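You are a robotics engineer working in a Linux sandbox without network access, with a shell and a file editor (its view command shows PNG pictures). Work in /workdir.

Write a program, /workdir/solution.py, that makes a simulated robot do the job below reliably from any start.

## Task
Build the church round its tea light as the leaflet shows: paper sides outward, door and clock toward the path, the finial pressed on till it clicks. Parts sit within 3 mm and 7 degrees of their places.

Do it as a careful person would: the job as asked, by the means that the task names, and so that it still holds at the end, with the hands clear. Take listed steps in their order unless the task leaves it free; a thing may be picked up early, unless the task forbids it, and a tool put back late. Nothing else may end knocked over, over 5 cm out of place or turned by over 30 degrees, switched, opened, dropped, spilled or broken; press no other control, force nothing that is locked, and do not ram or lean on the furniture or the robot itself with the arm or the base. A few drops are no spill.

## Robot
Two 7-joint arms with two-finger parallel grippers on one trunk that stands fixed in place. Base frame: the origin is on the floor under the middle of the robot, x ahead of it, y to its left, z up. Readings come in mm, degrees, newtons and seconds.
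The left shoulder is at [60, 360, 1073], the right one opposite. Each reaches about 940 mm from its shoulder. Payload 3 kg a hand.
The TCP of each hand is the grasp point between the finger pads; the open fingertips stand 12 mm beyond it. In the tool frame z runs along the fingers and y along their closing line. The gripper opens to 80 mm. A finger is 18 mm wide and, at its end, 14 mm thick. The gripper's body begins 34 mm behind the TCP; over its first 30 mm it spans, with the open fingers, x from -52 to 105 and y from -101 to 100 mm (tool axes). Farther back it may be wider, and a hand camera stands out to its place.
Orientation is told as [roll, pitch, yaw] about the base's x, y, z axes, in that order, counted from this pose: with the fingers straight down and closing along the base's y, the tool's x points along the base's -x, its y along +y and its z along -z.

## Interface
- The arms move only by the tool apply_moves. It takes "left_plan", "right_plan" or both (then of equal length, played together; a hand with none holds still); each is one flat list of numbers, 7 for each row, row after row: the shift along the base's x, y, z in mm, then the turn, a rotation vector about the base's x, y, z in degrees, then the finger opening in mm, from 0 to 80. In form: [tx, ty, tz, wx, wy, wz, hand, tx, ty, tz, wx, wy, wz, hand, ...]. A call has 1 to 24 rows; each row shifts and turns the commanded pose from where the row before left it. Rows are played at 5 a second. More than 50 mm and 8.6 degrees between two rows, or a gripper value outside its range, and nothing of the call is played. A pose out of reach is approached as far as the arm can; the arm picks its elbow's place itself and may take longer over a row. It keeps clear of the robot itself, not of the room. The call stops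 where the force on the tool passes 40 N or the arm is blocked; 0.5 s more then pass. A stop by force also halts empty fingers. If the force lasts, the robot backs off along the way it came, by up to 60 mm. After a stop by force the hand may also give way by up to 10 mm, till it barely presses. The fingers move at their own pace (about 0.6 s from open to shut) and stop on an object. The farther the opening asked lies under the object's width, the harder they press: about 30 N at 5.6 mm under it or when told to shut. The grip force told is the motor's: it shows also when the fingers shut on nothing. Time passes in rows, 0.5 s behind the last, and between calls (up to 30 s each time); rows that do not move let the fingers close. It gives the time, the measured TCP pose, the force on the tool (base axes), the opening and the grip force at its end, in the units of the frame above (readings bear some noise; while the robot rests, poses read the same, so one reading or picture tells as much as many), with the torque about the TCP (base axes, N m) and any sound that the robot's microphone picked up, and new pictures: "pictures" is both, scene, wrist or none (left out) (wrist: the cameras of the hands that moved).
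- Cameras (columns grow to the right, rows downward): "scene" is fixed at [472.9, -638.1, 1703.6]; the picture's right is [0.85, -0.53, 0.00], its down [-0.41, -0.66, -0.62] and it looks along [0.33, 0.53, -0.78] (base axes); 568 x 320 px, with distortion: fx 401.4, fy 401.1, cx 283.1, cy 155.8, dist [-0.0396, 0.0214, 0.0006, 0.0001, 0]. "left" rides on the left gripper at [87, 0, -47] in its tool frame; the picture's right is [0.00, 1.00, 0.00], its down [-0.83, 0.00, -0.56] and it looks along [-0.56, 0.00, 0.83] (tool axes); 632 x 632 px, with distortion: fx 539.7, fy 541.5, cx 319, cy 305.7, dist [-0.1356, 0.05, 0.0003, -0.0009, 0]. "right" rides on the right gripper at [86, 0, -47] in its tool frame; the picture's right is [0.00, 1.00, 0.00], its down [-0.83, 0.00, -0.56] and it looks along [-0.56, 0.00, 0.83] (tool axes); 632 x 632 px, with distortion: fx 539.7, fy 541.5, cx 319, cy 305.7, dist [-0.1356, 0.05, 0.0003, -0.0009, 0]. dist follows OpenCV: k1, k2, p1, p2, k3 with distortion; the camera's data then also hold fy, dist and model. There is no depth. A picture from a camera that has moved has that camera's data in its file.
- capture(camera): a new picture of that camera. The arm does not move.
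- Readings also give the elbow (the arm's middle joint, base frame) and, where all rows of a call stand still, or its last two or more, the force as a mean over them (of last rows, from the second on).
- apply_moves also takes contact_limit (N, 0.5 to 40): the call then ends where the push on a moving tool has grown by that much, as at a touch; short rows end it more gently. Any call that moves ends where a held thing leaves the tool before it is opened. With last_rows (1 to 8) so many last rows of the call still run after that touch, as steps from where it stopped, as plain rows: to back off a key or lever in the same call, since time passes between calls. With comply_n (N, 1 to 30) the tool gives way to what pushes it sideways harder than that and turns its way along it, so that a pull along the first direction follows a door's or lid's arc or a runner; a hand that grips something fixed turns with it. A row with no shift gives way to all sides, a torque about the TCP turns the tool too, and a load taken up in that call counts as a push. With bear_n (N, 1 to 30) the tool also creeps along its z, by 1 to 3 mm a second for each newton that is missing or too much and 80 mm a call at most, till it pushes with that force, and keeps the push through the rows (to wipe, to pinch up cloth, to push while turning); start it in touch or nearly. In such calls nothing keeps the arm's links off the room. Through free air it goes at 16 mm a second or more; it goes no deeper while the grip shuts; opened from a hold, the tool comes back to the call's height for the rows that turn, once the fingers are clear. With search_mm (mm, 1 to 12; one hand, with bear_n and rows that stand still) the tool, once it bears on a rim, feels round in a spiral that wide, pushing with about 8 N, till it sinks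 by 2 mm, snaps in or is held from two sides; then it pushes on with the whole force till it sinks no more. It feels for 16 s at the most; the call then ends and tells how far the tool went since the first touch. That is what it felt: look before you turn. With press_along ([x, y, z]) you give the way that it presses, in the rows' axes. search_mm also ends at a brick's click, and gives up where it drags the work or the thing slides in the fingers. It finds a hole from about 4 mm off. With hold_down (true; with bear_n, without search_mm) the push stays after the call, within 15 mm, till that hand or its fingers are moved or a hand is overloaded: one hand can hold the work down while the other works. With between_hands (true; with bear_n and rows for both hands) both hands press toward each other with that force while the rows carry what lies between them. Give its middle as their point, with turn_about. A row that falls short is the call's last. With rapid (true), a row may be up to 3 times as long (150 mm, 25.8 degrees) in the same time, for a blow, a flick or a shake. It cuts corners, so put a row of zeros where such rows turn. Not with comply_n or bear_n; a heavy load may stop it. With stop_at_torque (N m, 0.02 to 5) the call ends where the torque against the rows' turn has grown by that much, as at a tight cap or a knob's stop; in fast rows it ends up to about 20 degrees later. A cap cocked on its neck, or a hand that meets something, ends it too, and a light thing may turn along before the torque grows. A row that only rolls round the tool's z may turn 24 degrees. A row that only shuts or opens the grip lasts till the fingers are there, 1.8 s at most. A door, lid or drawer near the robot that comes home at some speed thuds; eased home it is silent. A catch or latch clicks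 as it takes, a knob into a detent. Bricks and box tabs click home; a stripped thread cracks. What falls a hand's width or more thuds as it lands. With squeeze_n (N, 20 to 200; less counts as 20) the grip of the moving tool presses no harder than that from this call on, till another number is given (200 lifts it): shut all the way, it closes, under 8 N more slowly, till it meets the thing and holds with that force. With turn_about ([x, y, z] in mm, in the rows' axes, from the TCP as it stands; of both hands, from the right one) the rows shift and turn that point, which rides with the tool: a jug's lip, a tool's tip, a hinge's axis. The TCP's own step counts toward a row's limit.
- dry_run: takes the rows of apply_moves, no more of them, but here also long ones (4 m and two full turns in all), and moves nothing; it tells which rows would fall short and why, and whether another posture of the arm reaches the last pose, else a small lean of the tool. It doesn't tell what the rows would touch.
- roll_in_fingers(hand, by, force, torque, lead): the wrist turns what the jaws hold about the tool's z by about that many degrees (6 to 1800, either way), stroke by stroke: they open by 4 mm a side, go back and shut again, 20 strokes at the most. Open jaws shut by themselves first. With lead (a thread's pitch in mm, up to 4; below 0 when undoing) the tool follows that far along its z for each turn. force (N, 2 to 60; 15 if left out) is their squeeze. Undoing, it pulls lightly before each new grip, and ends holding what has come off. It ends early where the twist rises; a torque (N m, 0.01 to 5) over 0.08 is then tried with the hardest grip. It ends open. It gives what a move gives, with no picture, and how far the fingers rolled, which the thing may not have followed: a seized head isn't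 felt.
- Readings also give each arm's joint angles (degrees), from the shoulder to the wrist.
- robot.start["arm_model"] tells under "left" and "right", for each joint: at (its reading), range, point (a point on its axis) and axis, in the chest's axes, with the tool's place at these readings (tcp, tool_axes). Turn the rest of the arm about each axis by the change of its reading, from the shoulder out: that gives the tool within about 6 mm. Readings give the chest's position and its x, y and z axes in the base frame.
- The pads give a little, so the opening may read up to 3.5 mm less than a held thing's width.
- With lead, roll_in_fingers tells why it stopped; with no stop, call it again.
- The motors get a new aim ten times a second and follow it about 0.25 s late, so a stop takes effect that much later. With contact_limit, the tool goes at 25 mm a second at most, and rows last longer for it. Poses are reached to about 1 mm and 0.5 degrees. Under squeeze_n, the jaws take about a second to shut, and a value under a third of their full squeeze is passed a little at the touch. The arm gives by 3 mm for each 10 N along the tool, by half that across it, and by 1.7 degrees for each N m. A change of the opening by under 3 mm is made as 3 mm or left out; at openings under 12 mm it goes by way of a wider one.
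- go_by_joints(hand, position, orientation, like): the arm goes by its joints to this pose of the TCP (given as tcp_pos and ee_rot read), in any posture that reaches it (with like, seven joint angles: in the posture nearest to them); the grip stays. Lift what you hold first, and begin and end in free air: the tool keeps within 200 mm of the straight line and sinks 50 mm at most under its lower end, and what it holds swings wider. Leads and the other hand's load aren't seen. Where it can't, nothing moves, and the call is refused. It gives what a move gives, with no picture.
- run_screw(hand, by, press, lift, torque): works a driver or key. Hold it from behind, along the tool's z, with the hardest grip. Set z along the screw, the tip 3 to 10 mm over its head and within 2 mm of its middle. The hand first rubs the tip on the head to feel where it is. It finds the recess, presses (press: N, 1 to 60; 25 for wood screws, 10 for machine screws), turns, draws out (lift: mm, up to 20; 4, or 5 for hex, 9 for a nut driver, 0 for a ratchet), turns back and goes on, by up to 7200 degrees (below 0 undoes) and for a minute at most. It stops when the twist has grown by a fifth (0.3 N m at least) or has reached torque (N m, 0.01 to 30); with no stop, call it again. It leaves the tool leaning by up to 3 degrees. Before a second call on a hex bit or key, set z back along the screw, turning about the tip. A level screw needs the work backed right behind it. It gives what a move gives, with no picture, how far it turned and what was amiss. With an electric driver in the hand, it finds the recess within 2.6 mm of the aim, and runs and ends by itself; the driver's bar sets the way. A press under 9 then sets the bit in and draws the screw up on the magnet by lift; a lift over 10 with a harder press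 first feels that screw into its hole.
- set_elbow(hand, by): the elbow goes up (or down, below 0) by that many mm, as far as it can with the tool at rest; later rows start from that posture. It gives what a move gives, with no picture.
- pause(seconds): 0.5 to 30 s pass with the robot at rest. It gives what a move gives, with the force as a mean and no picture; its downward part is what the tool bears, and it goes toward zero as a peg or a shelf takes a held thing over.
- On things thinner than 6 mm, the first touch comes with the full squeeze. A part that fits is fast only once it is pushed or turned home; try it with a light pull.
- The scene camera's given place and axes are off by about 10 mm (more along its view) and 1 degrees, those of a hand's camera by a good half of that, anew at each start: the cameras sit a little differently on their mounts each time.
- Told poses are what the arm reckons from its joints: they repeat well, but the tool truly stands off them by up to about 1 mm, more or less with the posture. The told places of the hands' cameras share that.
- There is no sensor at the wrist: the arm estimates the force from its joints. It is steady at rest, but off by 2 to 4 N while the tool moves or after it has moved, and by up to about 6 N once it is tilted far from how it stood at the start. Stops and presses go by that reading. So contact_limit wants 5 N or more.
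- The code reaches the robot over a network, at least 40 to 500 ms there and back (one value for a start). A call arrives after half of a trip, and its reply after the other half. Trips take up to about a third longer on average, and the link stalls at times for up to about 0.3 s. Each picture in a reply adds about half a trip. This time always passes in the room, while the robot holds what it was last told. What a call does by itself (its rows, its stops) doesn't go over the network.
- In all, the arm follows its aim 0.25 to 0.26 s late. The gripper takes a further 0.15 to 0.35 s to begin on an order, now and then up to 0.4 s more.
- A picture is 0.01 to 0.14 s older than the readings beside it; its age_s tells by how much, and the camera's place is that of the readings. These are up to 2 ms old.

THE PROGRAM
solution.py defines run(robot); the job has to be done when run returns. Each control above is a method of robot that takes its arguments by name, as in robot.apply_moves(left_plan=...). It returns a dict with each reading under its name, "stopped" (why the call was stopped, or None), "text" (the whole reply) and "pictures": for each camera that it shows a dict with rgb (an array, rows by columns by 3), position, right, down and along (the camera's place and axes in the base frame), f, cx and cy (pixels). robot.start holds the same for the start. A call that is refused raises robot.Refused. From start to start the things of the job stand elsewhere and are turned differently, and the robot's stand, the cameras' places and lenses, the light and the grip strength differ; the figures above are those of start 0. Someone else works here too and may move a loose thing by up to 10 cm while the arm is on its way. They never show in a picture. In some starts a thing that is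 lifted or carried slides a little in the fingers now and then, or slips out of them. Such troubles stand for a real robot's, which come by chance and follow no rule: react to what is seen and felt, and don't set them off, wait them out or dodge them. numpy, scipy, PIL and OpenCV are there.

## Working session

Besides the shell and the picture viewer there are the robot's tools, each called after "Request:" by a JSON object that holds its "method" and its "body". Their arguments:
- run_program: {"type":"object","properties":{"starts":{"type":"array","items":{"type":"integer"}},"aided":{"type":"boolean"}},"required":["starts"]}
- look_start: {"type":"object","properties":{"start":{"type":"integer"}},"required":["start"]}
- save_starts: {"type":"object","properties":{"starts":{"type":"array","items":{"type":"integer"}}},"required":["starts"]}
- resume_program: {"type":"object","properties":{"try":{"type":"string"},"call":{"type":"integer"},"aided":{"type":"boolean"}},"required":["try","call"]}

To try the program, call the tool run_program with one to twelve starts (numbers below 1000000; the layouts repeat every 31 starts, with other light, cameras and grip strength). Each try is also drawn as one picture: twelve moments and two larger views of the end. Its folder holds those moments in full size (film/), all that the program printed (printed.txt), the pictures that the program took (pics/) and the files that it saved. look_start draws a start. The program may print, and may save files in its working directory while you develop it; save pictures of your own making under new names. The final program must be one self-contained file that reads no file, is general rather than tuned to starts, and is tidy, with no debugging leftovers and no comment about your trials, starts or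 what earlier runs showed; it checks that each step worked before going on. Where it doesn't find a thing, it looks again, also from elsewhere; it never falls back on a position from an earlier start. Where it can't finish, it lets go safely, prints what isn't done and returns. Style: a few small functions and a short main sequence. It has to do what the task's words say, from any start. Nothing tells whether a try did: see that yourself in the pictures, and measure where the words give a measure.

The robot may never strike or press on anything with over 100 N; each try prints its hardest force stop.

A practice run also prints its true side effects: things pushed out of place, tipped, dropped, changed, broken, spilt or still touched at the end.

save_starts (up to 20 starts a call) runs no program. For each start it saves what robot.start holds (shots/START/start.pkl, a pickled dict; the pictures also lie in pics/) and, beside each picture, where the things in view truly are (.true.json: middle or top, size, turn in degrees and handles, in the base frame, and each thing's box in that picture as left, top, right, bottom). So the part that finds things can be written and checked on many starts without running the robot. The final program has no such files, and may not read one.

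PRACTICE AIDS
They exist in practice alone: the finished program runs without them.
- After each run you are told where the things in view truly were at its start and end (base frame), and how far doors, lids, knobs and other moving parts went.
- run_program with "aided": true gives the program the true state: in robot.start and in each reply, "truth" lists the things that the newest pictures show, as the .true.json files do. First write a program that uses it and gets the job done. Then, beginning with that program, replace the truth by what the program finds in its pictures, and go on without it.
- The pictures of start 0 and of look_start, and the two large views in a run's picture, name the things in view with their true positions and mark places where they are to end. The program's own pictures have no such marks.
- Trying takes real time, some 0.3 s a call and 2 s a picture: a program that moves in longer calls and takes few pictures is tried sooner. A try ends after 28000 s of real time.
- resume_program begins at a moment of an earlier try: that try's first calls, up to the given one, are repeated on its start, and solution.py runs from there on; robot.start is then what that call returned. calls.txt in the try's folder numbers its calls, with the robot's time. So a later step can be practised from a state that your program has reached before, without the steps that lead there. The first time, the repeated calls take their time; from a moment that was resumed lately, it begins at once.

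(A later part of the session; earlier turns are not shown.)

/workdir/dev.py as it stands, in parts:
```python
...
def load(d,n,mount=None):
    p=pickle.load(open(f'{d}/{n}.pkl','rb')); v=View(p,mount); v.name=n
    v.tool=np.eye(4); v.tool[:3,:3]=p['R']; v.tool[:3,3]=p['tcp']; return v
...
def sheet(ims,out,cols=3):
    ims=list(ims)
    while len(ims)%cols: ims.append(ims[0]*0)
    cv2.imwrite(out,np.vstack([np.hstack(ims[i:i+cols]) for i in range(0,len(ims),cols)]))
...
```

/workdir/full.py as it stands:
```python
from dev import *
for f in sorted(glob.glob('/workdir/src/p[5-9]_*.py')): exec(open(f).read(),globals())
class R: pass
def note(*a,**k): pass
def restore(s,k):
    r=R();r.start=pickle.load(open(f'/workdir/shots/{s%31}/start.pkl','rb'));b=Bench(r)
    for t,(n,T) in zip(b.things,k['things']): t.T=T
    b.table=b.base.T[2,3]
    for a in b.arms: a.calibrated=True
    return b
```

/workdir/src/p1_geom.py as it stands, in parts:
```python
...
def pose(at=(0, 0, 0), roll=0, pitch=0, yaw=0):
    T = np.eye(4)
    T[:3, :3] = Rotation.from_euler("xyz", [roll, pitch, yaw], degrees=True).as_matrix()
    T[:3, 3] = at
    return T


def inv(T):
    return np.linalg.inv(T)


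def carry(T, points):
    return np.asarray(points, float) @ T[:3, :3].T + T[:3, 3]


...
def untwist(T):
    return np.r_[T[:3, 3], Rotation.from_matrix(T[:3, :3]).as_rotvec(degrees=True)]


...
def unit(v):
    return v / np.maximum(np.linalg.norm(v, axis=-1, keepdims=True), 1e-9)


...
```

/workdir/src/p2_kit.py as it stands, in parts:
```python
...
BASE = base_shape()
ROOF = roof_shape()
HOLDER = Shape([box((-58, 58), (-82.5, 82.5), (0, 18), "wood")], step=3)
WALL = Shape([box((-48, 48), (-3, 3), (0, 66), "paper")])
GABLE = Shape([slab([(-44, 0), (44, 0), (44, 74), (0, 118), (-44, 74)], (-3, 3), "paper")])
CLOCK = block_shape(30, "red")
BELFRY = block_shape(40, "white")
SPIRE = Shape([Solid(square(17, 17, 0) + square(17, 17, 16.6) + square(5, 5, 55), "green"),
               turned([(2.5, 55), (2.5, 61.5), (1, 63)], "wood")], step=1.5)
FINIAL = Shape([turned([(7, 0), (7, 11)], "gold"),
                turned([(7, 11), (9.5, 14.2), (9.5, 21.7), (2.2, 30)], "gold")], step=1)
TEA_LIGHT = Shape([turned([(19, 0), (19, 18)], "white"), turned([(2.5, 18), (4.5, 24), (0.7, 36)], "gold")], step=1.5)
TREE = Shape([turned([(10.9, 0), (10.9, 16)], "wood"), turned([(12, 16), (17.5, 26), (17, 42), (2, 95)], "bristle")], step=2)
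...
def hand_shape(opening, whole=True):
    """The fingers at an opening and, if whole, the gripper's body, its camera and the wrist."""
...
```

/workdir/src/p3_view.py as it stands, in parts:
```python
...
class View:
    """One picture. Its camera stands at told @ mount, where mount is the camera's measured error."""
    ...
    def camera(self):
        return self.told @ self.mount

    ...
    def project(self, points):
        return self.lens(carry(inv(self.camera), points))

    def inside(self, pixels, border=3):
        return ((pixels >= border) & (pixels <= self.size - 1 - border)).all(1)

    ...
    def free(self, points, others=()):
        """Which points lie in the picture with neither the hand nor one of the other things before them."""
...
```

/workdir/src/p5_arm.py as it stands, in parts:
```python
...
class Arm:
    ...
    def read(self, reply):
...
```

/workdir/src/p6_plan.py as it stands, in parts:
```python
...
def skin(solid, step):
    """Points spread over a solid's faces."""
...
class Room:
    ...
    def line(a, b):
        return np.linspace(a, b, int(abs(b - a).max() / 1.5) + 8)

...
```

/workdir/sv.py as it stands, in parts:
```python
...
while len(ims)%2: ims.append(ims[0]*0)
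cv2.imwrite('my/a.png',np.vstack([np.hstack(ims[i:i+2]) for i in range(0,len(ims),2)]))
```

Request:
{"method": "run_program", "body": {"starts": [50,46,48,52,81], "aided": true}}

```text
start 50: the program ran to its end; ended at 79 s after 44 calls; force stops 0; side effects: none; picture: runs/015_start50/film.png
truly, at the start (base frame, mm): church base middle [338.0, -483.0, 951.0], turned -135.0 degrees; battery tea light middle [171.0, -559.0, 928.0], turned -90.0 degrees; window wall middle [456.0, -286.0, 949.0], turned -146.0 degrees; window wall middle [480.0, -321.0, 949.0], turned -146.0 degrees; red door gable middle [503.0, -355.0, 975.0], turned -146.0 degrees; blue window gable middle [527.0, -390.0, 975.0], turned -146.0 degrees; church roof middle [267.0, -682.0, 955.0], turned -140.0 degrees; clock block middle [286.0, -825.0, 929.0], turned 119.0 degrees; belfry middle [164.0, -858.0, 934.0], turned -171.0 degrees; spire middle [90.0, -638.0, 941.0], turned -28.0 degrees; snowy tree middle [738.0, -358.0, 957.0], turned -83.0 degrees; snowy tree middle [630.0, -304.0, 957.0], turned -43.0 degrees; finial middle [126.0, -746.0, 925.0], turned -117.0 degrees; red mailer right front ear middle [525.0, 46.0, 911.0], turned to -0.0 degrees (shut 90.0, open 0.0); house ornament middle [540.0, -140.0, 919.0], turned -85.0 degrees; red mailer right inner wall middle [612.0, -42.0, 911.0], turned to 0.0 degrees (shut 90.0, open 0.0)
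truly, at the end (base frame, mm): church base middle [338.0, -483.0, 951.0], turned -135.0 degrees; battery tea light middle [171.0, -559.0, 928.0], turned -90.0 degrees; window wall middle [456.0, -286.0, 949.0], turned -146.0 degrees; window wall middle [480.0, -321.0, 949.0], turned -146.0 degrees; red door gable middle [503.0, -355.0, 975.0], turned -146.0 degrees; blue window gable middle [527.0, -390.0, 975.0], turned -146.0 degrees; church roof middle [267.0, -682.0, 955.0], turned -140.0 degrees; clock block middle [286.0, -825.0, 929.0], turned 119.0 degrees; belfry middle [164.0, -858.0, 934.0], turned -171.0 degrees; spire middle [90.0, -638.0, 941.0], turned -28.0 degrees; snowy tree middle [738.0, -358.0, 957.0], turned -83.0 degrees; snowy tree middle [630.0, -304.0, 957.0], turned -43.0 degrees; finial middle [126.0, -746.0, 925.0], turned -117.0 degrees; wall holder middle [491.0, -338.0, 919.0], turned -146.0 degrees; house ornament middle [540.0, -140.0, 919.0], turned -85.0 degrees; glitter tin middle [637.0, -140.0, 919.0], turned -90.0 degrees
truly, parts that move: red mailer right front ear turns from 90 (shut) to 0 (open) degrees: -0 at the start, -0 to -0 on the way, -0 at the end; red mailer right inner wall turns from 90 (shut) to 0 (open) degrees: 0 at the start, 0 to 0 on the way, 0 at the end; red mailer front wall turns from 90 (shut) to 0 (open) degrees: 0 at the start, 0 to 0 on the way, 0 at the end; red mailer right outer wall turns from 90 (shut) to 0 (open) degrees: -0 at the start, -0 to -0 on the way, -0 at the end; red mailer left front ear turns from 90 (shut) to 0 (open) degrees: -0 at the start, -0 to -0 on the way, -0 at the end; red mailer left outer wall turns from 90 (shut) to 0 (open) degrees: -0 at the start, -0 to -0 on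 the way, -0 at the end

start 46: the program ran to its end; ended at 87 s after 42 calls; force stops 0; side effects: none; picture: runs/015_start46/film.png
truly, at the start (base frame, mm): church base middle [723.0, -32.0, 951.0], turned -90.0 degrees; battery tea light middle [749.0, -378.0, 928.0], turned -21.0 degrees; window wall middle [719.0, 183.0, 949.0], turned -110.0 degrees; window wall middle [758.0, 169.0, 949.0], turned -110.0 degrees; red door gable middle [798.0, 154.0, 975.0], turned -110.0 degrees; blue window gable middle [837.0, 139.0, 975.0], turned -110.0 degrees; church roof middle [862.0, -318.0, 955.0], turned -38.0 degrees; clock block middle [813.0, -462.0, 929.0], turned -32.0 degrees; belfry middle [662.0, -349.0, 934.0], turned 86.0 degrees; spire middle [755.0, -263.0, 941.0], turned -85.0 degrees; snowy tree middle [754.0, 364.0, 957.0], turned -132.0 degrees; snowy tree middle [843.0, 296.0, 957.0], turned -157.0 degrees; finial middle [728.0, -433.0, 919.0], turned 115.0 degrees; wall holder middle [778.0, 161.0, 919.0], turned -110.0 degrees; house ornament middle [622.0, 354.0, 919.0], turned -40.0 degrees
truly, at the end (base frame, mm): church base middle [723.0, -32.0, 951.0], turned -90.0 degrees; battery tea light middle [749.0, -378.0, 928.0], turned -21.0 degrees; window wall middle [719.0, 183.0, 949.0], turned -110.0 degrees; window wall middle [758.0, 169.0, 949.0], turned -110.0 degrees; red door gable middle [798.0, 154.0, 975.0], turned -110.0 degrees; blue window gable middle [837.0, 139.0, 975.0], turned -110.0 degrees; church roof middle [862.0, -318.0, 955.0], turned -38.0 degrees; clock block middle [813.0, -462.0, 929.0], turned -32.0 degrees; belfry middle [662.0, -349.0, 934.0], turned 86.0 degrees;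 spire middle [755.0, -263.0, 941.0], turned -85.0 degrees; finial middle [728.0, -433.0, 919.0], turned 115.0 degrees; wall holder middle [778.0, 161.0, 919.0], turned -110.0 degrees; leaflet middle [1052.0, -45.0, 1043.0], turned -83.0 degrees; house ornament middle [622.0, 354.0, 919.0], turned -40.0 degrees
truly, parts that move: red mailer right front ear turns from 90 (shut) to 0 (open) degrees: -0 at the start, -0 to -0 on the way, -0 at the end; red mailer right inner wall turns from 90 (shut) to 0 (open) degrees: 0 at the start, 0 to 0 on the way, 0 at the end; red mailer front wall turns from 90 (shut) to 0 (open) degrees: 0 at the start, 0 to 0 on the way, 0 at the end; red mailer left front ear turns from 90 (shut) to 0 (open) degrees: -0 at the start, -0 to -0 on the way, -0 at the end; red mailer right outer wall turns from 90 (shut) to 0 (open) degrees: -0 at the start, -0 to -0 on the way, -0 at the end

start 48: the program ran to its end; ended at 103 s after 47 calls; force stops 0; side effects: none; picture: runs/015_start48/film.png
truly, at the start (base frame, mm): church base middle [687.0, -67.0, 951.0], turned -90.0 degrees; battery tea light middle [620.0, -252.0, 928.0], turned -51.0 degrees; window wall middle [655.0, 147.0, 949.0], turned -92.0 degrees; window wall middle [697.0, 146.0, 949.0], turned -92.0 degrees; red door gable middle [739.0, 145.0, 975.0], turned -92.0 degrees; blue window gable middle [781.0, 144.0, 975.0], turned -92.0 degrees; church roof middle [792.0, -301.0, 955.0], turned -77.0 degrees; clock block middle [827.0, -452.0, 929.0], turned 22.0 degrees; belfry middle [699.0, -429.0, 934.0], turned -28.0 degrees; spire middle [794.0, -503.0, 941.0], turned 62.0 degrees; snowy tree middle [724.0, 352.0, 957.0], turned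 -9.0 degrees; snowy tree middle [940.0, 248.0, 957.0], turned -70.0 degrees; finial middle [638.0, -342.0, 919.0], turned 95.0 degrees; wall holder middle [718.0, 145.0, 919.0], turned -92.0 degrees; house ornament middle [587.0, 318.0, 919.0], turned -40.0 degrees
truly, at the end (base frame, mm): church base middle [687.0, -67.0, 951.0], turned -90.0 degrees; battery tea light middle [620.0, -252.0, 928.0], turned -51.0 degrees; window wall middle [655.0, 147.0, 949.0], turned -92.0 degrees; window wall middle [697.0, 146.0, 949.0], turned -92.0 degrees; red door gable middle [739.0, 145.0, 975.0], turned -92.0 degrees; blue window gable middle [781.0, 144.0, 975.0], turned -92.0 degrees; church roof middle [792.0, -301.0, 955.0], turned -77.0 degrees; clock block middle [827.0, -452.0, 929.0], turned 22.0 degrees; belfry middle [699.0, -429.0, 934.0], turned -28.0 degrees; spire middle [794.0, -503.0, 941.0], turned 62.0 degrees; snowy tree middle [724.0, 352.0, 957.0], turned -9.0 degrees; snowy tree middle [940.0, 248.0, 957.0], turned -70.0 degrees; finial middle [638.0, -342.0, 919.0], turned 95.0 degrees; wall holder middle [718.0, 145.0, 919.0], turned -92.0 degrees
truly, parts that move: red mailer right inner wall turns from 90 (shut) to 0 (open) degrees: 0 at the start, 0 to 0 on the way, 0 at the end; red mailer right front ear turns from 90 (shut) to 0 (open) degrees: -0 at the start, -0 to -0 on the way, -0 at the end; red mailer front wall turns from 90 (shut) to 0 (open) degrees: 0 at the start, 0 to 0 on the way, 0 at the end; red mailer right outer wall turns from 90 (shut) to 0 (open) degrees: -0 at the start, -0 to -0 on the way, -0 at the end; red mailer left front ear turns from 90 (shut) to 0 (open) degrees: -0 at the start, -0 to -0 on the way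, -0 at the end

start 52: the program ran to its end; ended at 84 s after 45 calls; force stops 0; side effects: none; picture: runs/015_start52/film.png
truly, at the start (base frame, mm): church base middle [723.0, -103.0, 951.0], turned -90.0 degrees; battery tea light middle [658.0, -275.0, 928.0], turned -45.0 degrees; window wall middle [660.0, 107.0, 949.0], turned -90.0 degrees; window wall middle [702.0, 107.0, 949.0], turned -90.0 degrees; red door gable middle [744.0, 107.0, 975.0], turned -90.0 degrees; blue window gable middle [786.0, 107.0, 975.0], turned -90.0 degrees; church roof middle [789.0, -301.0, 955.0], turned -85.0 degrees; clock block middle [843.0, -535.0, 929.0], turned -56.0 degrees; belfry middle [624.0, -323.0, 934.0], turned -53.0 degrees; spire middle [870.0, -469.0, 941.0], turned -93.0 degrees; snowy tree middle [843.0, 282.0, 957.0], turned -62.0 degrees; snowy tree middle [738.0, 296.0, 957.0], turned -101.0 degrees; finial middle [797.0, -501.0, 919.0], turned 49.0 degrees; wall holder middle [723.0, 107.0, 919.0], turned -90.0 degrees; house ornament middle [622.0, 283.0, 919.0], turned -40.0 degrees
truly, at the end (base frame, mm): church base middle [723.0, -103.0, 951.0], turned -90.0 degrees; battery tea light middle [658.0, -275.0, 928.0], turned -45.0 degrees; window wall middle [660.0, 107.0, 949.0], turned -90.0 degrees; window wall middle [702.0, 107.0, 949.0], turned -90.0 degrees; red door gable middle [744.0, 107.0, 975.0], turned -90.0 degrees; blue window gable middle [786.0, 107.0, 975.0], turned -90.0 degrees; church roof middle [789.0, -301.0, 955.0], turned -85.0 degrees; clock block middle [843.0, -535.0, 929.0], turned -56.0 degrees; belfry middle [624.0, -323.0, 934.0], turned -53.0 degrees; spire middle [870.0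, -469.0, 941.0], turned -93.0 degrees; snowy tree middle [843.0, 282.0, 957.0], turned -62.0 degrees; snowy tree middle [738.0, 296.0, 957.0], turned -101.0 degrees; finial middle [797.0, -501.0, 919.0], turned 49.0 degrees; wall holder middle [723.0, 107.0, 919.0], turned -90.0 degrees
truly, parts that move: red mailer right wall top turns from 90 (shut) to 0 (open) degrees: 0 at the start, 0 to 0 on the way, 0 at the end; red mailer right inner wall turns from 90 (shut) to 0 (open) degrees: 0 at the start, 0 to 0 on the way, 0 at the end; red mailer front wall turns from 90 (shut) to 0 (open) degrees: 0 at the start, 0 to 0 on the way, 0 at the end; red mailer back wall turns from 90 (shut) to 0 (open) degrees: -0 at the start, -0 to -0 on the way, -0 at the end; red mailer right outer wall turns from 90 (shut) to 0 (open) degrees: -0 at the start, -0 to -0 on the way, -0 at the end; red mailer right front ear turns from 90 (shut) to 0 (open) degrees: -0 at the start, -0 to -0 on the way, -0 at the end; red mailer left front ear turns from 90 (shut) to 0 (open) degrees: -0 at the start, -0 to -0 on the way, -0 at the end; red mailer left outer wall turns from 90 (shut) to 0 (open) degrees: -0 at the start, -0 to -0 on the way, -0 at the end

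start 81: the program ran to its end; ended at 82 s after 45 calls; force stops 0; side effects: none; picture: runs/015_start81/film.png
truly, at the start (base frame, mm): church base middle [338.0, -483.0, 951.0], turned -135.0 degrees; battery tea light middle [171.0, -559.0, 928.0], turned -90.0 degrees; window wall middle [456.0, -286.0, 949.0], turned -146.0 degrees; window wall middle [480.0, -321.0, 949.0], turned -146.0 degrees; red door gable middle [503.0, -355.0, 975.0], turned -146.0 degrees; blue window gable middle [527.0, -390.0, 975.0], turned -146.0 degrees; church roof middle [267.0, -682.0, 955.0], turned -140.0 degrees; clock block middle [286.0, -826.0, 929.0], turned 119.0 degrees; belfry middle [163.0, -858.0, 934.0], turned -171.0 degrees; spire middle [90.0, -638.0, 941.0], turned -28.0 degrees; snowy tree middle [738.0, -358.0, 957.0], turned -83.0 degrees; snowy tree middle [630.0, -305.0, 957.0], turned -43.0 degrees; finial middle [125.0, -746.0, 925.0], turned -117.0 degrees; red mailer right wall top middle [612.0, -5.0, 911.0], turned to 0.0 degrees (shut 90.0, open 0.0); red mailer right inner wall middle [612.0, -42.0, 911.0], turned to 0.0 degrees (shut 90.0, open 0.0); red mailer right front ear middle [525.0, 46.0, 911.0], turned to -0.0 degrees (shut 90.0, open 0.0)
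truly, at the end (base frame, mm): church base middle [338.0, -483.0, 951.0], turned -135.0 degrees; battery tea light middle [171.0, -559.0, 928.0], turned -90.0 degrees; window wall middle [456.0, -286.0, 949.0], turned -146.0 degrees; window wall middle [480.0, -321.0, 949.0], turned -146.0 degrees; red door gable middle [503.0, -355.0, 975.0], turned -146.0 degrees; blue window gable middle [527.0, -390.0, 975.0], turned -146.0 degrees; church roof middle [267.0, -682.0, 955.0], turned -140.0 degrees; spire middle [90.0, -638.0, 941.0], turned -28.0 degrees; snowy tree middle [738.0, -358.0, 957.0], turned -83.0 degrees; snowy tree middle [630.0, -305.0, 957.0], turned -43.0 degrees; wall holder middle [491.0, -338.0, 919.0], turned -146.0 degrees; leaflet middle [565.0, -726.0, 1043.0], turned -121.0 degrees
truly, parts that move: red mailer right wall top turns from 90 (shut) to 0 (open) degrees: 0 at the start, 0 to 0 on the way, 0 at the end; red mailer right inner wall turns from 90 (shut) to 0 (open) degrees: 0 at the start, 0 to 0 on the way, 0 at the end; red mailer right front ear turns from 90 (shut) to 0 (open) degrees: -0 at the start, -0 to -0 on the way, -0 at the end; red mailer right outer wall turns from 90 (shut) to 0 (open) degrees: -0 at the start, -0 to -0 on the way, -0 at the end; red mailer front wall turns from 90 (shut) to 0 (open) degrees: 0 at the start, 0 to 0 on the way, 0 at the end; red mailer left front ear turns from 90 (shut) to 0 (open) degrees: -0 at the start, -0 to -0 on the way, -0 at the end; red mailer left outer wall turns from 90 (shut) to 0 (open) degrees: -0 at the start, -0 to -0 on the way, -0 at the end
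```

```bash
cd /workdir && cat > data.py <<'E'
from full import *
def tpose(t):
    if t['name']=='finial': return pose(t['centre'][:2]+[919],pitch=t['tilt'],yaw=t['yaw'])@pose((0,0,-15))
    T=pose(t['centre'][:2]+[t['foot_top_z'][0]],yaw=t['yaw'])
    return T@pose((0,-96,0)) if t['name']=='leaflet' else T
def sets():
    return sorted(glob.glob('/workdir/runs/01[45]_start*/survey.pkl'),key=lambda f:int(f.split('start')[1].split('/')[0]))
def views_of(d,cal=True):
    vs=[]
    for p in d['survey']:
        v=View(p,d['mounts'][p['hand']].copy() if cal else np.eye(4));v.hand=p['hand'];v.kind=p['kind']
        v.blinds=[(hand_shape(round(p['opening']),False),inv(v.told)@p['tool'])];vs.append(v)
    return vs
E
python3 - <<'E'
exec(open('/workdir/data.py').read())
ims=[]
for f in sets():
    d=pickle.load(open(f,'rb'))
    for h,k in(('left',8),('right',8)):
        p=[p for p in d['survey'] if p['hand']==h and p['kind']==k][0]
        im=cv2.resize(np.ascontiguousarray(p['rgb'][::-1,::-1,::-1]),(250,250),interpolation=cv2.INTER_AREA);cv2.putText(im,f.split('start')[1][:2],(3,245),0,.5,(0,255,255),1);ims.append(im)
    print(f[14:26],[(np.round(t['centre'][:2]),t['yaw']) for t in d['truth'] if t['name']=='leaflet'],{k:untwist(m).round(0) for k,m in d['mounts'].items()})
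sheet(ims,'my/a.png',6)
E
```

```text
014_start31/ [] {'right': array([-7., -2., -4., -0., -0., -0.]), 'left': array([ 1., -1.,  7., -0., -0., -0.])}
014_start32/ [] {'right': array([ 5.,  6.,  8.,  1.,  0., -0.]), 'left': array([-1.,  5.,  4., -0.,  0.,  0.])}
014_start33/ [] {'right': array([ -2.,   4., -13.,  -0.,   1.,  -1.]), 'left': array([-2.,  2.,  1.,  1.,  0.,  0.])}
014_start34/ [] {'right': array([ 3., -4., -4., -0.,  0., -1.]), 'left': array([ 8.,  5.,  5., -0., -0., -0.])}
014_start35/ [(array([992., -34.]), -88.0)] {'right': array([ 0.,  2.,  9.,  0., -0.,  0.]), 'left': array([-2.,  3.,  5., -0., -0.,  0.])}
014_start36/ [] {'right': array([-0., -2.,  9., -0., -0.,  1.]), 'left': array([ 6.,  5., -4., -0.,  0., -0.])}
014_start37/ [] {'right': array([-4., -0.,  4., -0.,  0., -0.]), 'left': array([-2.,  2.,  2.,  0., -0.,  0.])}
014_start38/ [] {'right': array([ 1., -3., -2., -0., -1., -0.]), 'left': array([ 5.,  0.,  7.,  0., -0., -0.])}
014_start39/ [] {'right': array([-2., -4., -2.,  0., -0., -0.]), 'left': array([-5., -0.,  0.,  0., -0.,  0.])}
014_start40/ [] {'right': array([-1., -3.,  2., -0.,  0., -0.]), 'left': array([-1.,  4.,  3.,  0.,  0., -0.])}
014_start41/ [] {'right': array([-2., -5., -6.,  0.,  0.,  0.]), 'left': array([ 2., -5., 10., -0.,  0., -0.])}
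014_start42/ [] {'right': array([ 1.,  1.,  8., -0.,  0.,  0.]), 'left': array([ 1., -4., -2., -0., -0., -1.])}
015_start46/ [] {'right': array([-0., -5.,  4.,  0.,  0.,  0.]), 'left': array([-0.,  0., -9.,  0.,  1., -0.])}
015_start48/ [] {'right': array([ 6.,  1., -4.,  0.,  0., -0.]), 'left': array([-2.,  1.,  2.,  0., -0.,  0.])}
015_start50/ [(array([ 565., -726.]), -121.0)] {'right': array([-1., -1., -2.,  0., -0., -0.]), 'left': array([0., 0., 0., 0., 0., 0.])}
015_start52/ [] {'right': array([ 1., -1.,  7., -0., -0., -0.]), 'left': array([ 5., -1., -9.,  0.,  0., -0.])}
015_start81/ [(array([ 565., -726.]), -121.0)] {'right': array([ 2.,  3.,  2.,  1.,  1., -0.]), 'left': array([0., 0., 0., 0., 0., 0.])}
```

View /workdir/my/a.png

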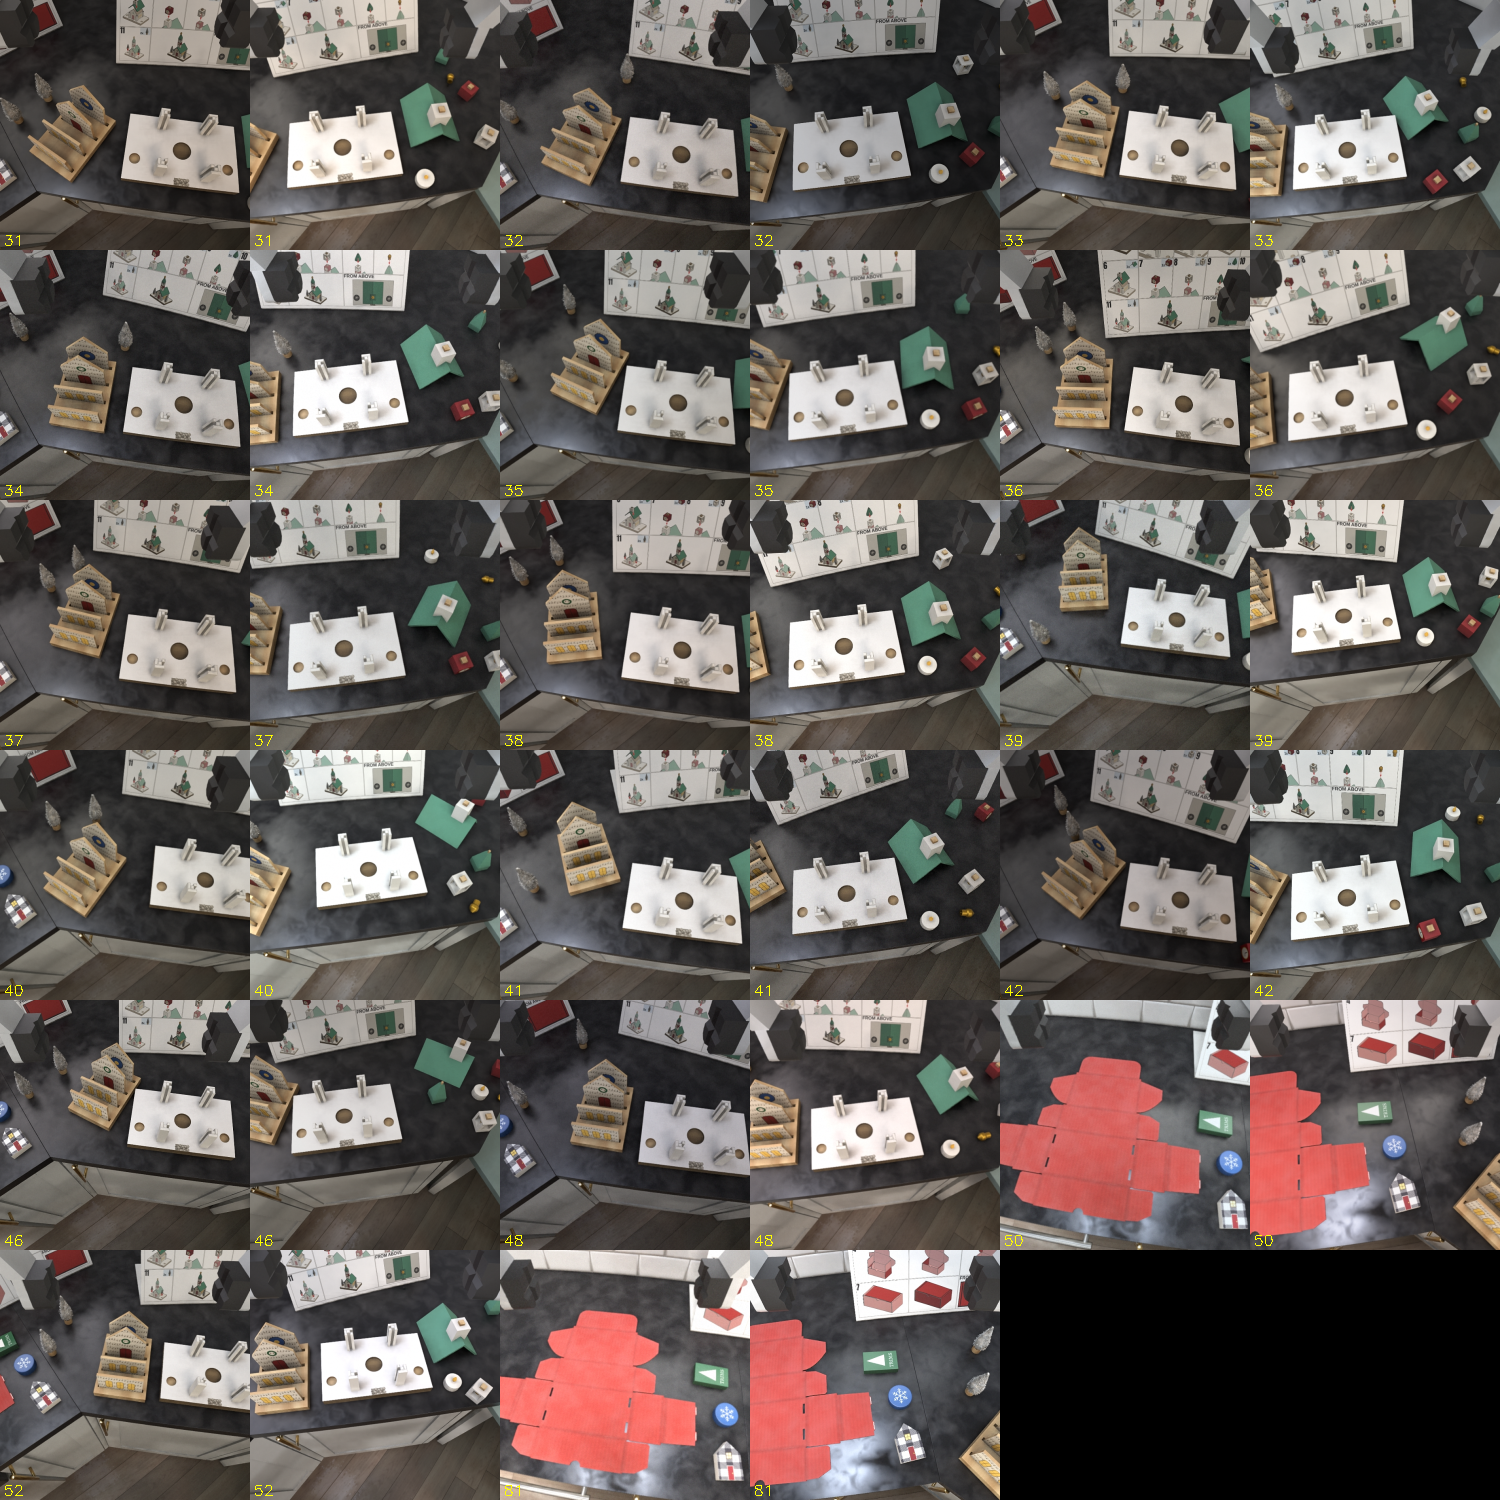

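```bash
cd /workdir && python3 - <<'E'
import json,glob
for s in range(31):
    T={}
    for f in glob.glob(f'shots/{s}/pics/*.true.json'):
        d=json.load(open(f))
        for t in (d if isinstance(d,list) else d.get('things',[])):
            if 'tilt' in t: T[t['name']]=t['tilt']
    print(s,{k:v for k,v in T.items() if (v and k!='finial') or (k=='finial' and v<80)}, 'finial' in T,end=' | ')
E
cat > c1.py <<'E'
exec(open('/workdir/data.py').read())
SH={'church base':BASE,'battery tea light':TEA_LIGHT,'window wall':WALL,'red door gable':GABLE,'blue window gable':GABLE,'church roof':ROOF,'clock block':CLOCK,'belfry':BELFRY,'spire':SPIRE,'snowy tree':TREE,'finial':FINIAL,'wall holder':HOLDER}
import collections
D=collections.defaultdict(list)
for f in sets():
    d=pickle.load(open(f,'rb'));placed=[(SH[t['name']],tpose(t),t['name']) for t in d['truth'] if t['name'] in SH and not(t['name']=='finial' and t['tilt']<80)]
    row=[]
    for v in views_of(d):
        im=cv2.GaussianBlur(v.rgb.astype(np.float32),(0,0),1)
        L=im.mean(2);dark=np.median(im[L<np.percentile(L,40)],0)
        w=None
        for sh,T,n in placed:
            for so in sh.solids:
                P=skin(so,3);P=P[np.sort(P@so.planes[:,:3].T+so.planes[:,3],1)[:,-2]<-.3] if len(so.planes)<12 else P
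                P=carry(T,P);P=P[v.free(P,[(a,b) for a,b,_ in placed])]
                if len(P)<8: continue
                px=v.project(P).round().astype(int);c=im[px[:,1],px[:,0]]
                if n=='church base' and so is sh.solids[0]: w=np.median(c,0)
                D[n,so.paint].append((c,dark))
        if w is not None and v.hand=='right': row.append(f'{v.kind}:{w.round()[1]:.0f}/{dark[1]:.0f}')
    print(f[18:26],row,w,dark)
for k,rows in D.items():
    c=np.vstack([np.c_[np.log((c[:,0]+8)/(c[:,1]+8))-np.log((d[0]+8)/(d[1]+8)),np.log((c[:,2]+8)/(c[:,1]+8))-np.log((d[2]+8)/(d[1]+8)),np.log((c.max(1)+8)/(d.mean()+8))] for c,d in rows])
    print(k,*np.percentile(c,[10,50,90],0).T)
E
python3 c1.py
```

```text
0 {} True | 1 {} True | 2 {} True | 3 {} True | 4 {} True | 5 {} True | 6 {} True | 7 {} True | 8 {} True | 9 {} True | 10 {} True | 11 {} True | 12 {} True | 13 {} True | 14 {} True | 15 {} True | 16 {} True | 17 {} True | 18 {} True | 19 {} False | 20 {} True | 21 {} True | 22 {} True | 23 {} True | 24 {} True | 25 {} True | 26 {} True | 27 {} True | 28 {} True | 29 {} True | 30 {} True | start31/ ['8:239/45', '28:254/52', 'cal:241/65', 'cal:226/48', 'cal:224/58', 'cal:213/48'] [194.7  181.23 169.13] [40.96 38.54 36.48]
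start32/ ['8:172/29', '28:207/38', 'cal:165/42', 'cal:138/25', 'cal:173/43', 'cal:141/28'] [180.5  171.98 165.99] [37.1  35.62 34.81]
start33/ ['8:232/42', '28:254/50', 'cal:225/58', 'cal:217/43', 'cal:232/61', 'cal:186/39'] [198.31 189.82 181.71] [43.1  41.52 39.79]
start34/ ['8:249/48', '28:224/45', 'cal:198/48', 'cal:186/38', 'cal:226/56', 'cal:178/38'] [183.36 177.65 172.64] [39.38 38.48 37.48]
start35/ ['8:215/40', '28:254/59', 'cal:222/59', 'cal:201/43', 'cal:230/61', 'cal:182/40'] [186.52 181.31 174.19] [40.39 39.82 38.23]
start36/ ['8:231/44', '28:253/56', 'cal:229/62', 'cal:189/35', 'cal:236/58', 'cal:229/51'] [201.64 194.03 185.94] [39.22 37.45 35.8 ]
start37/ ['8:216/41', '28:254/60', 'cal:225/60', 'cal:188/36', 'cal:233/59', 'cal:181/38'] [209.64 198.29 187.36] [44.59 42.43 40.79]
start38/ ['8:240/46', '28:229/48', 'cal:201/49', 'cal:200/42', 'cal:226/58', 'cal:176/39'] [175.97 167.42 161.16] [35.43 33.73 32.75]
start39/ ['8:247/50', '28:248/53', 'cal:198/36', 'cal:217/46', 'cal:214/50', 'cal:175/38'] [200.72 199.69 196.76] [40.5  40.81 40.67]
start40/ ['8:254/54', '28:254/56', 'cal:222/43', 'cal:254/66', 'cal:230/54', 'cal:210/47'] [195.97 195.37 190.74] [51.92 45.3  40.92]
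start41/ ['8:211/40', '28:210/46', 'cal:190/46', 'cal:185/37', 'cal:206/50', 'cal:178/38'] [210.34 205.27 200.33] [48.22 47.54 46.99]
start42/ ['8:240/46', '28:252/53', 'cal:240/63', 'cal:198/38', 'cal:224/55', 'cal:209/46'] [172.09 162.29 156.79] [34.99 33.04 32.41]
start46/ ['8:211/39', '28:220/45', 'cal:188/31', 'cal:177/32', 'cal:193/42', 'cal:180/37'] [202.45 195.12 189.24] [40.95 39.54 38.98]
start48/ ['8:241/47', '28:252/51', 'cal:230/60', 'cal:215/44', 'cal:218/56', 'cal:188/41'] [186.3  185.45 193.49] [46.65 42.64 42.62]
start50/ ['28:192/48', '48:203/44', '68:234/42', '88:168/53', 'cal:227/60', 'cal:187/40', 'cal:217/43', 'cal:231/44'] [240.1  230.85 228.46] [47.15 43.78 42.33]
start52/ ['8:250/53', '28:221/49', 'cal:182/33', 'cal:227/51', 'cal:205/36', 'cal:208/48'] [219.73 219.11 219.06] [54.05 50.53 44.84]
start81/ ['28:228/57', '48:244/55', '68:213/39', '88:195/61', 'cal:202/45', 'cal:182/39', 'cal:202/39', 'cal:220/40'] [217.49 220.09 224.71] [39.78 40.2  41.67]
('church base', 'white') [-0.06 -0.    0.07] [-0.13 -0.01  0.05] [0.58 1.38 1.61]
('battery tea light', 'white') [-0.02  0.01  0.03] [-0.08 -0.05 -0.  ] [0.22 1.03 1.47]
('battery tea light', 'gold') [0.03 0.14 0.24] [-0.69 -0.32 -0.09] [0.98 1.3  1.45]
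('red door gable', 'paper') [-0.02  0.05  0.23] [-0.28 -0.13 -0.06] [0.32 0.91 1.27]
('blue window gable', 'paper') [-0.03  0.04  0.14] [-0.25 -0.12 -0.02] [0.36 0.8  1.15]
('church roof', 'green') [-0.42 -0.39 -0.33] [-0.19 -0.15 -0.12] [0.63 0.89 1.04]
('church roof', 'white') [-0.07 -0.    0.01] [-0.09 -0.04 -0.02] [1.02 1.23 1.41]
('church roof', 'wood') [0.07 0.13 0.18] [-0.3  -0.25 -0.12] [0.95 1.17 1.37]
('clock block', 'red') [0.23 0.73 0.84] [-0.11  0.03  0.08] [0.14 0.58 0.96]
('clock block', 'wood') [0.15 0.24 0.47] [-0.31 -0.25 -0.14] [0.63 0.96 1.3 ]
('belfry', 'white') [-0.03 -0.    0.03] [-0.07 -0.03  0.02] [0.68 1.09 1.37]
('belfry', 'wood') [0.02 0.09 0.13] [-0.26 -0.18 -0.06] [0.87 1.13 1.37]
('spire', 'green') [-0.42 -0.38 -0.27] [-0.19 -0.15 -0.09] [0.23 0.65 0.89]
('finial', 'gold') [0.08 0.19 0.24] [-0.96 -0.68 -0.19] [-0.31  0.53  1.1 ]
('wall holder', 'wood') [0.05 0.13 0.19] [-0.31 -0.23 -0.14] [0.28 0.92 1.29]
('spire', 'wood') [-0.23  0.01  0.11] [-0.27 -0.21 -0.12] [0.56 0.85 1.08]
('window wall', 'paper') [0.01 0.09 0.22] [-0.49 -0.22 -0.1 ] [0.47 0.98 1.33]
('snowy tree', 'wood') [0.05 0.12 0.18] [-0.32 -0.23 -0.09] [0.01 0.47 0.78]
('snowy tree', 'bristle') [-0.05 -0.01  0.1 ] [-0.11 -0.03  0.01] [0.16 0.65 0.97]
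```

```bash
cd /workdir && cat > c2.py <<'E'
exec(open('/workdir/data.py').read())
ims=[]
for f in [sets()[i] for i in (3,5,9)]:
    d=pickle.load(open(f,'rb'));vs=views_of(d);row=[]
    for n,y,hw,h in(('window wall',-3,50,120),('red door gable',-3,50,120),('blue window gable',-3,50,120),('clock block',-17,25,60),('belfry',-17,25,60)):
        t=[t for t in d['truth'] if t['name']==n][0];T=tpose(t)
        c=carry(T,[0,y,20]);v=max([v for v in vs if v.inside(v.project(c[None]),40)[0]],key=lambda v:unit(v.camera[:3,3]-c)@-T[:3,1])
        X,Z=np.meshgrid(np.linspace(-hw,hw,250),np.linspace(h,0,300));px=v.project(carry(T,np.c_[X.ravel(),np.full(X.size,y),Z.ravel()])).reshape(300,250,2).astype(np.float32)
        im=cv2.remap(np.ascontiguousarray(v.rgb[:,:,::-1]),px,None,cv2.INTER_CUBIC)
        for k in range(0,300,25): cv2.line(im,(0,k),(6,k),(255,0,255));cv2.line(im,(k,294),(k,300),(255,0,255))
        ims.append(im)
sheet(ims,'my/a.png',5)
E
python3 c2.py
```

```text
(no output)
```

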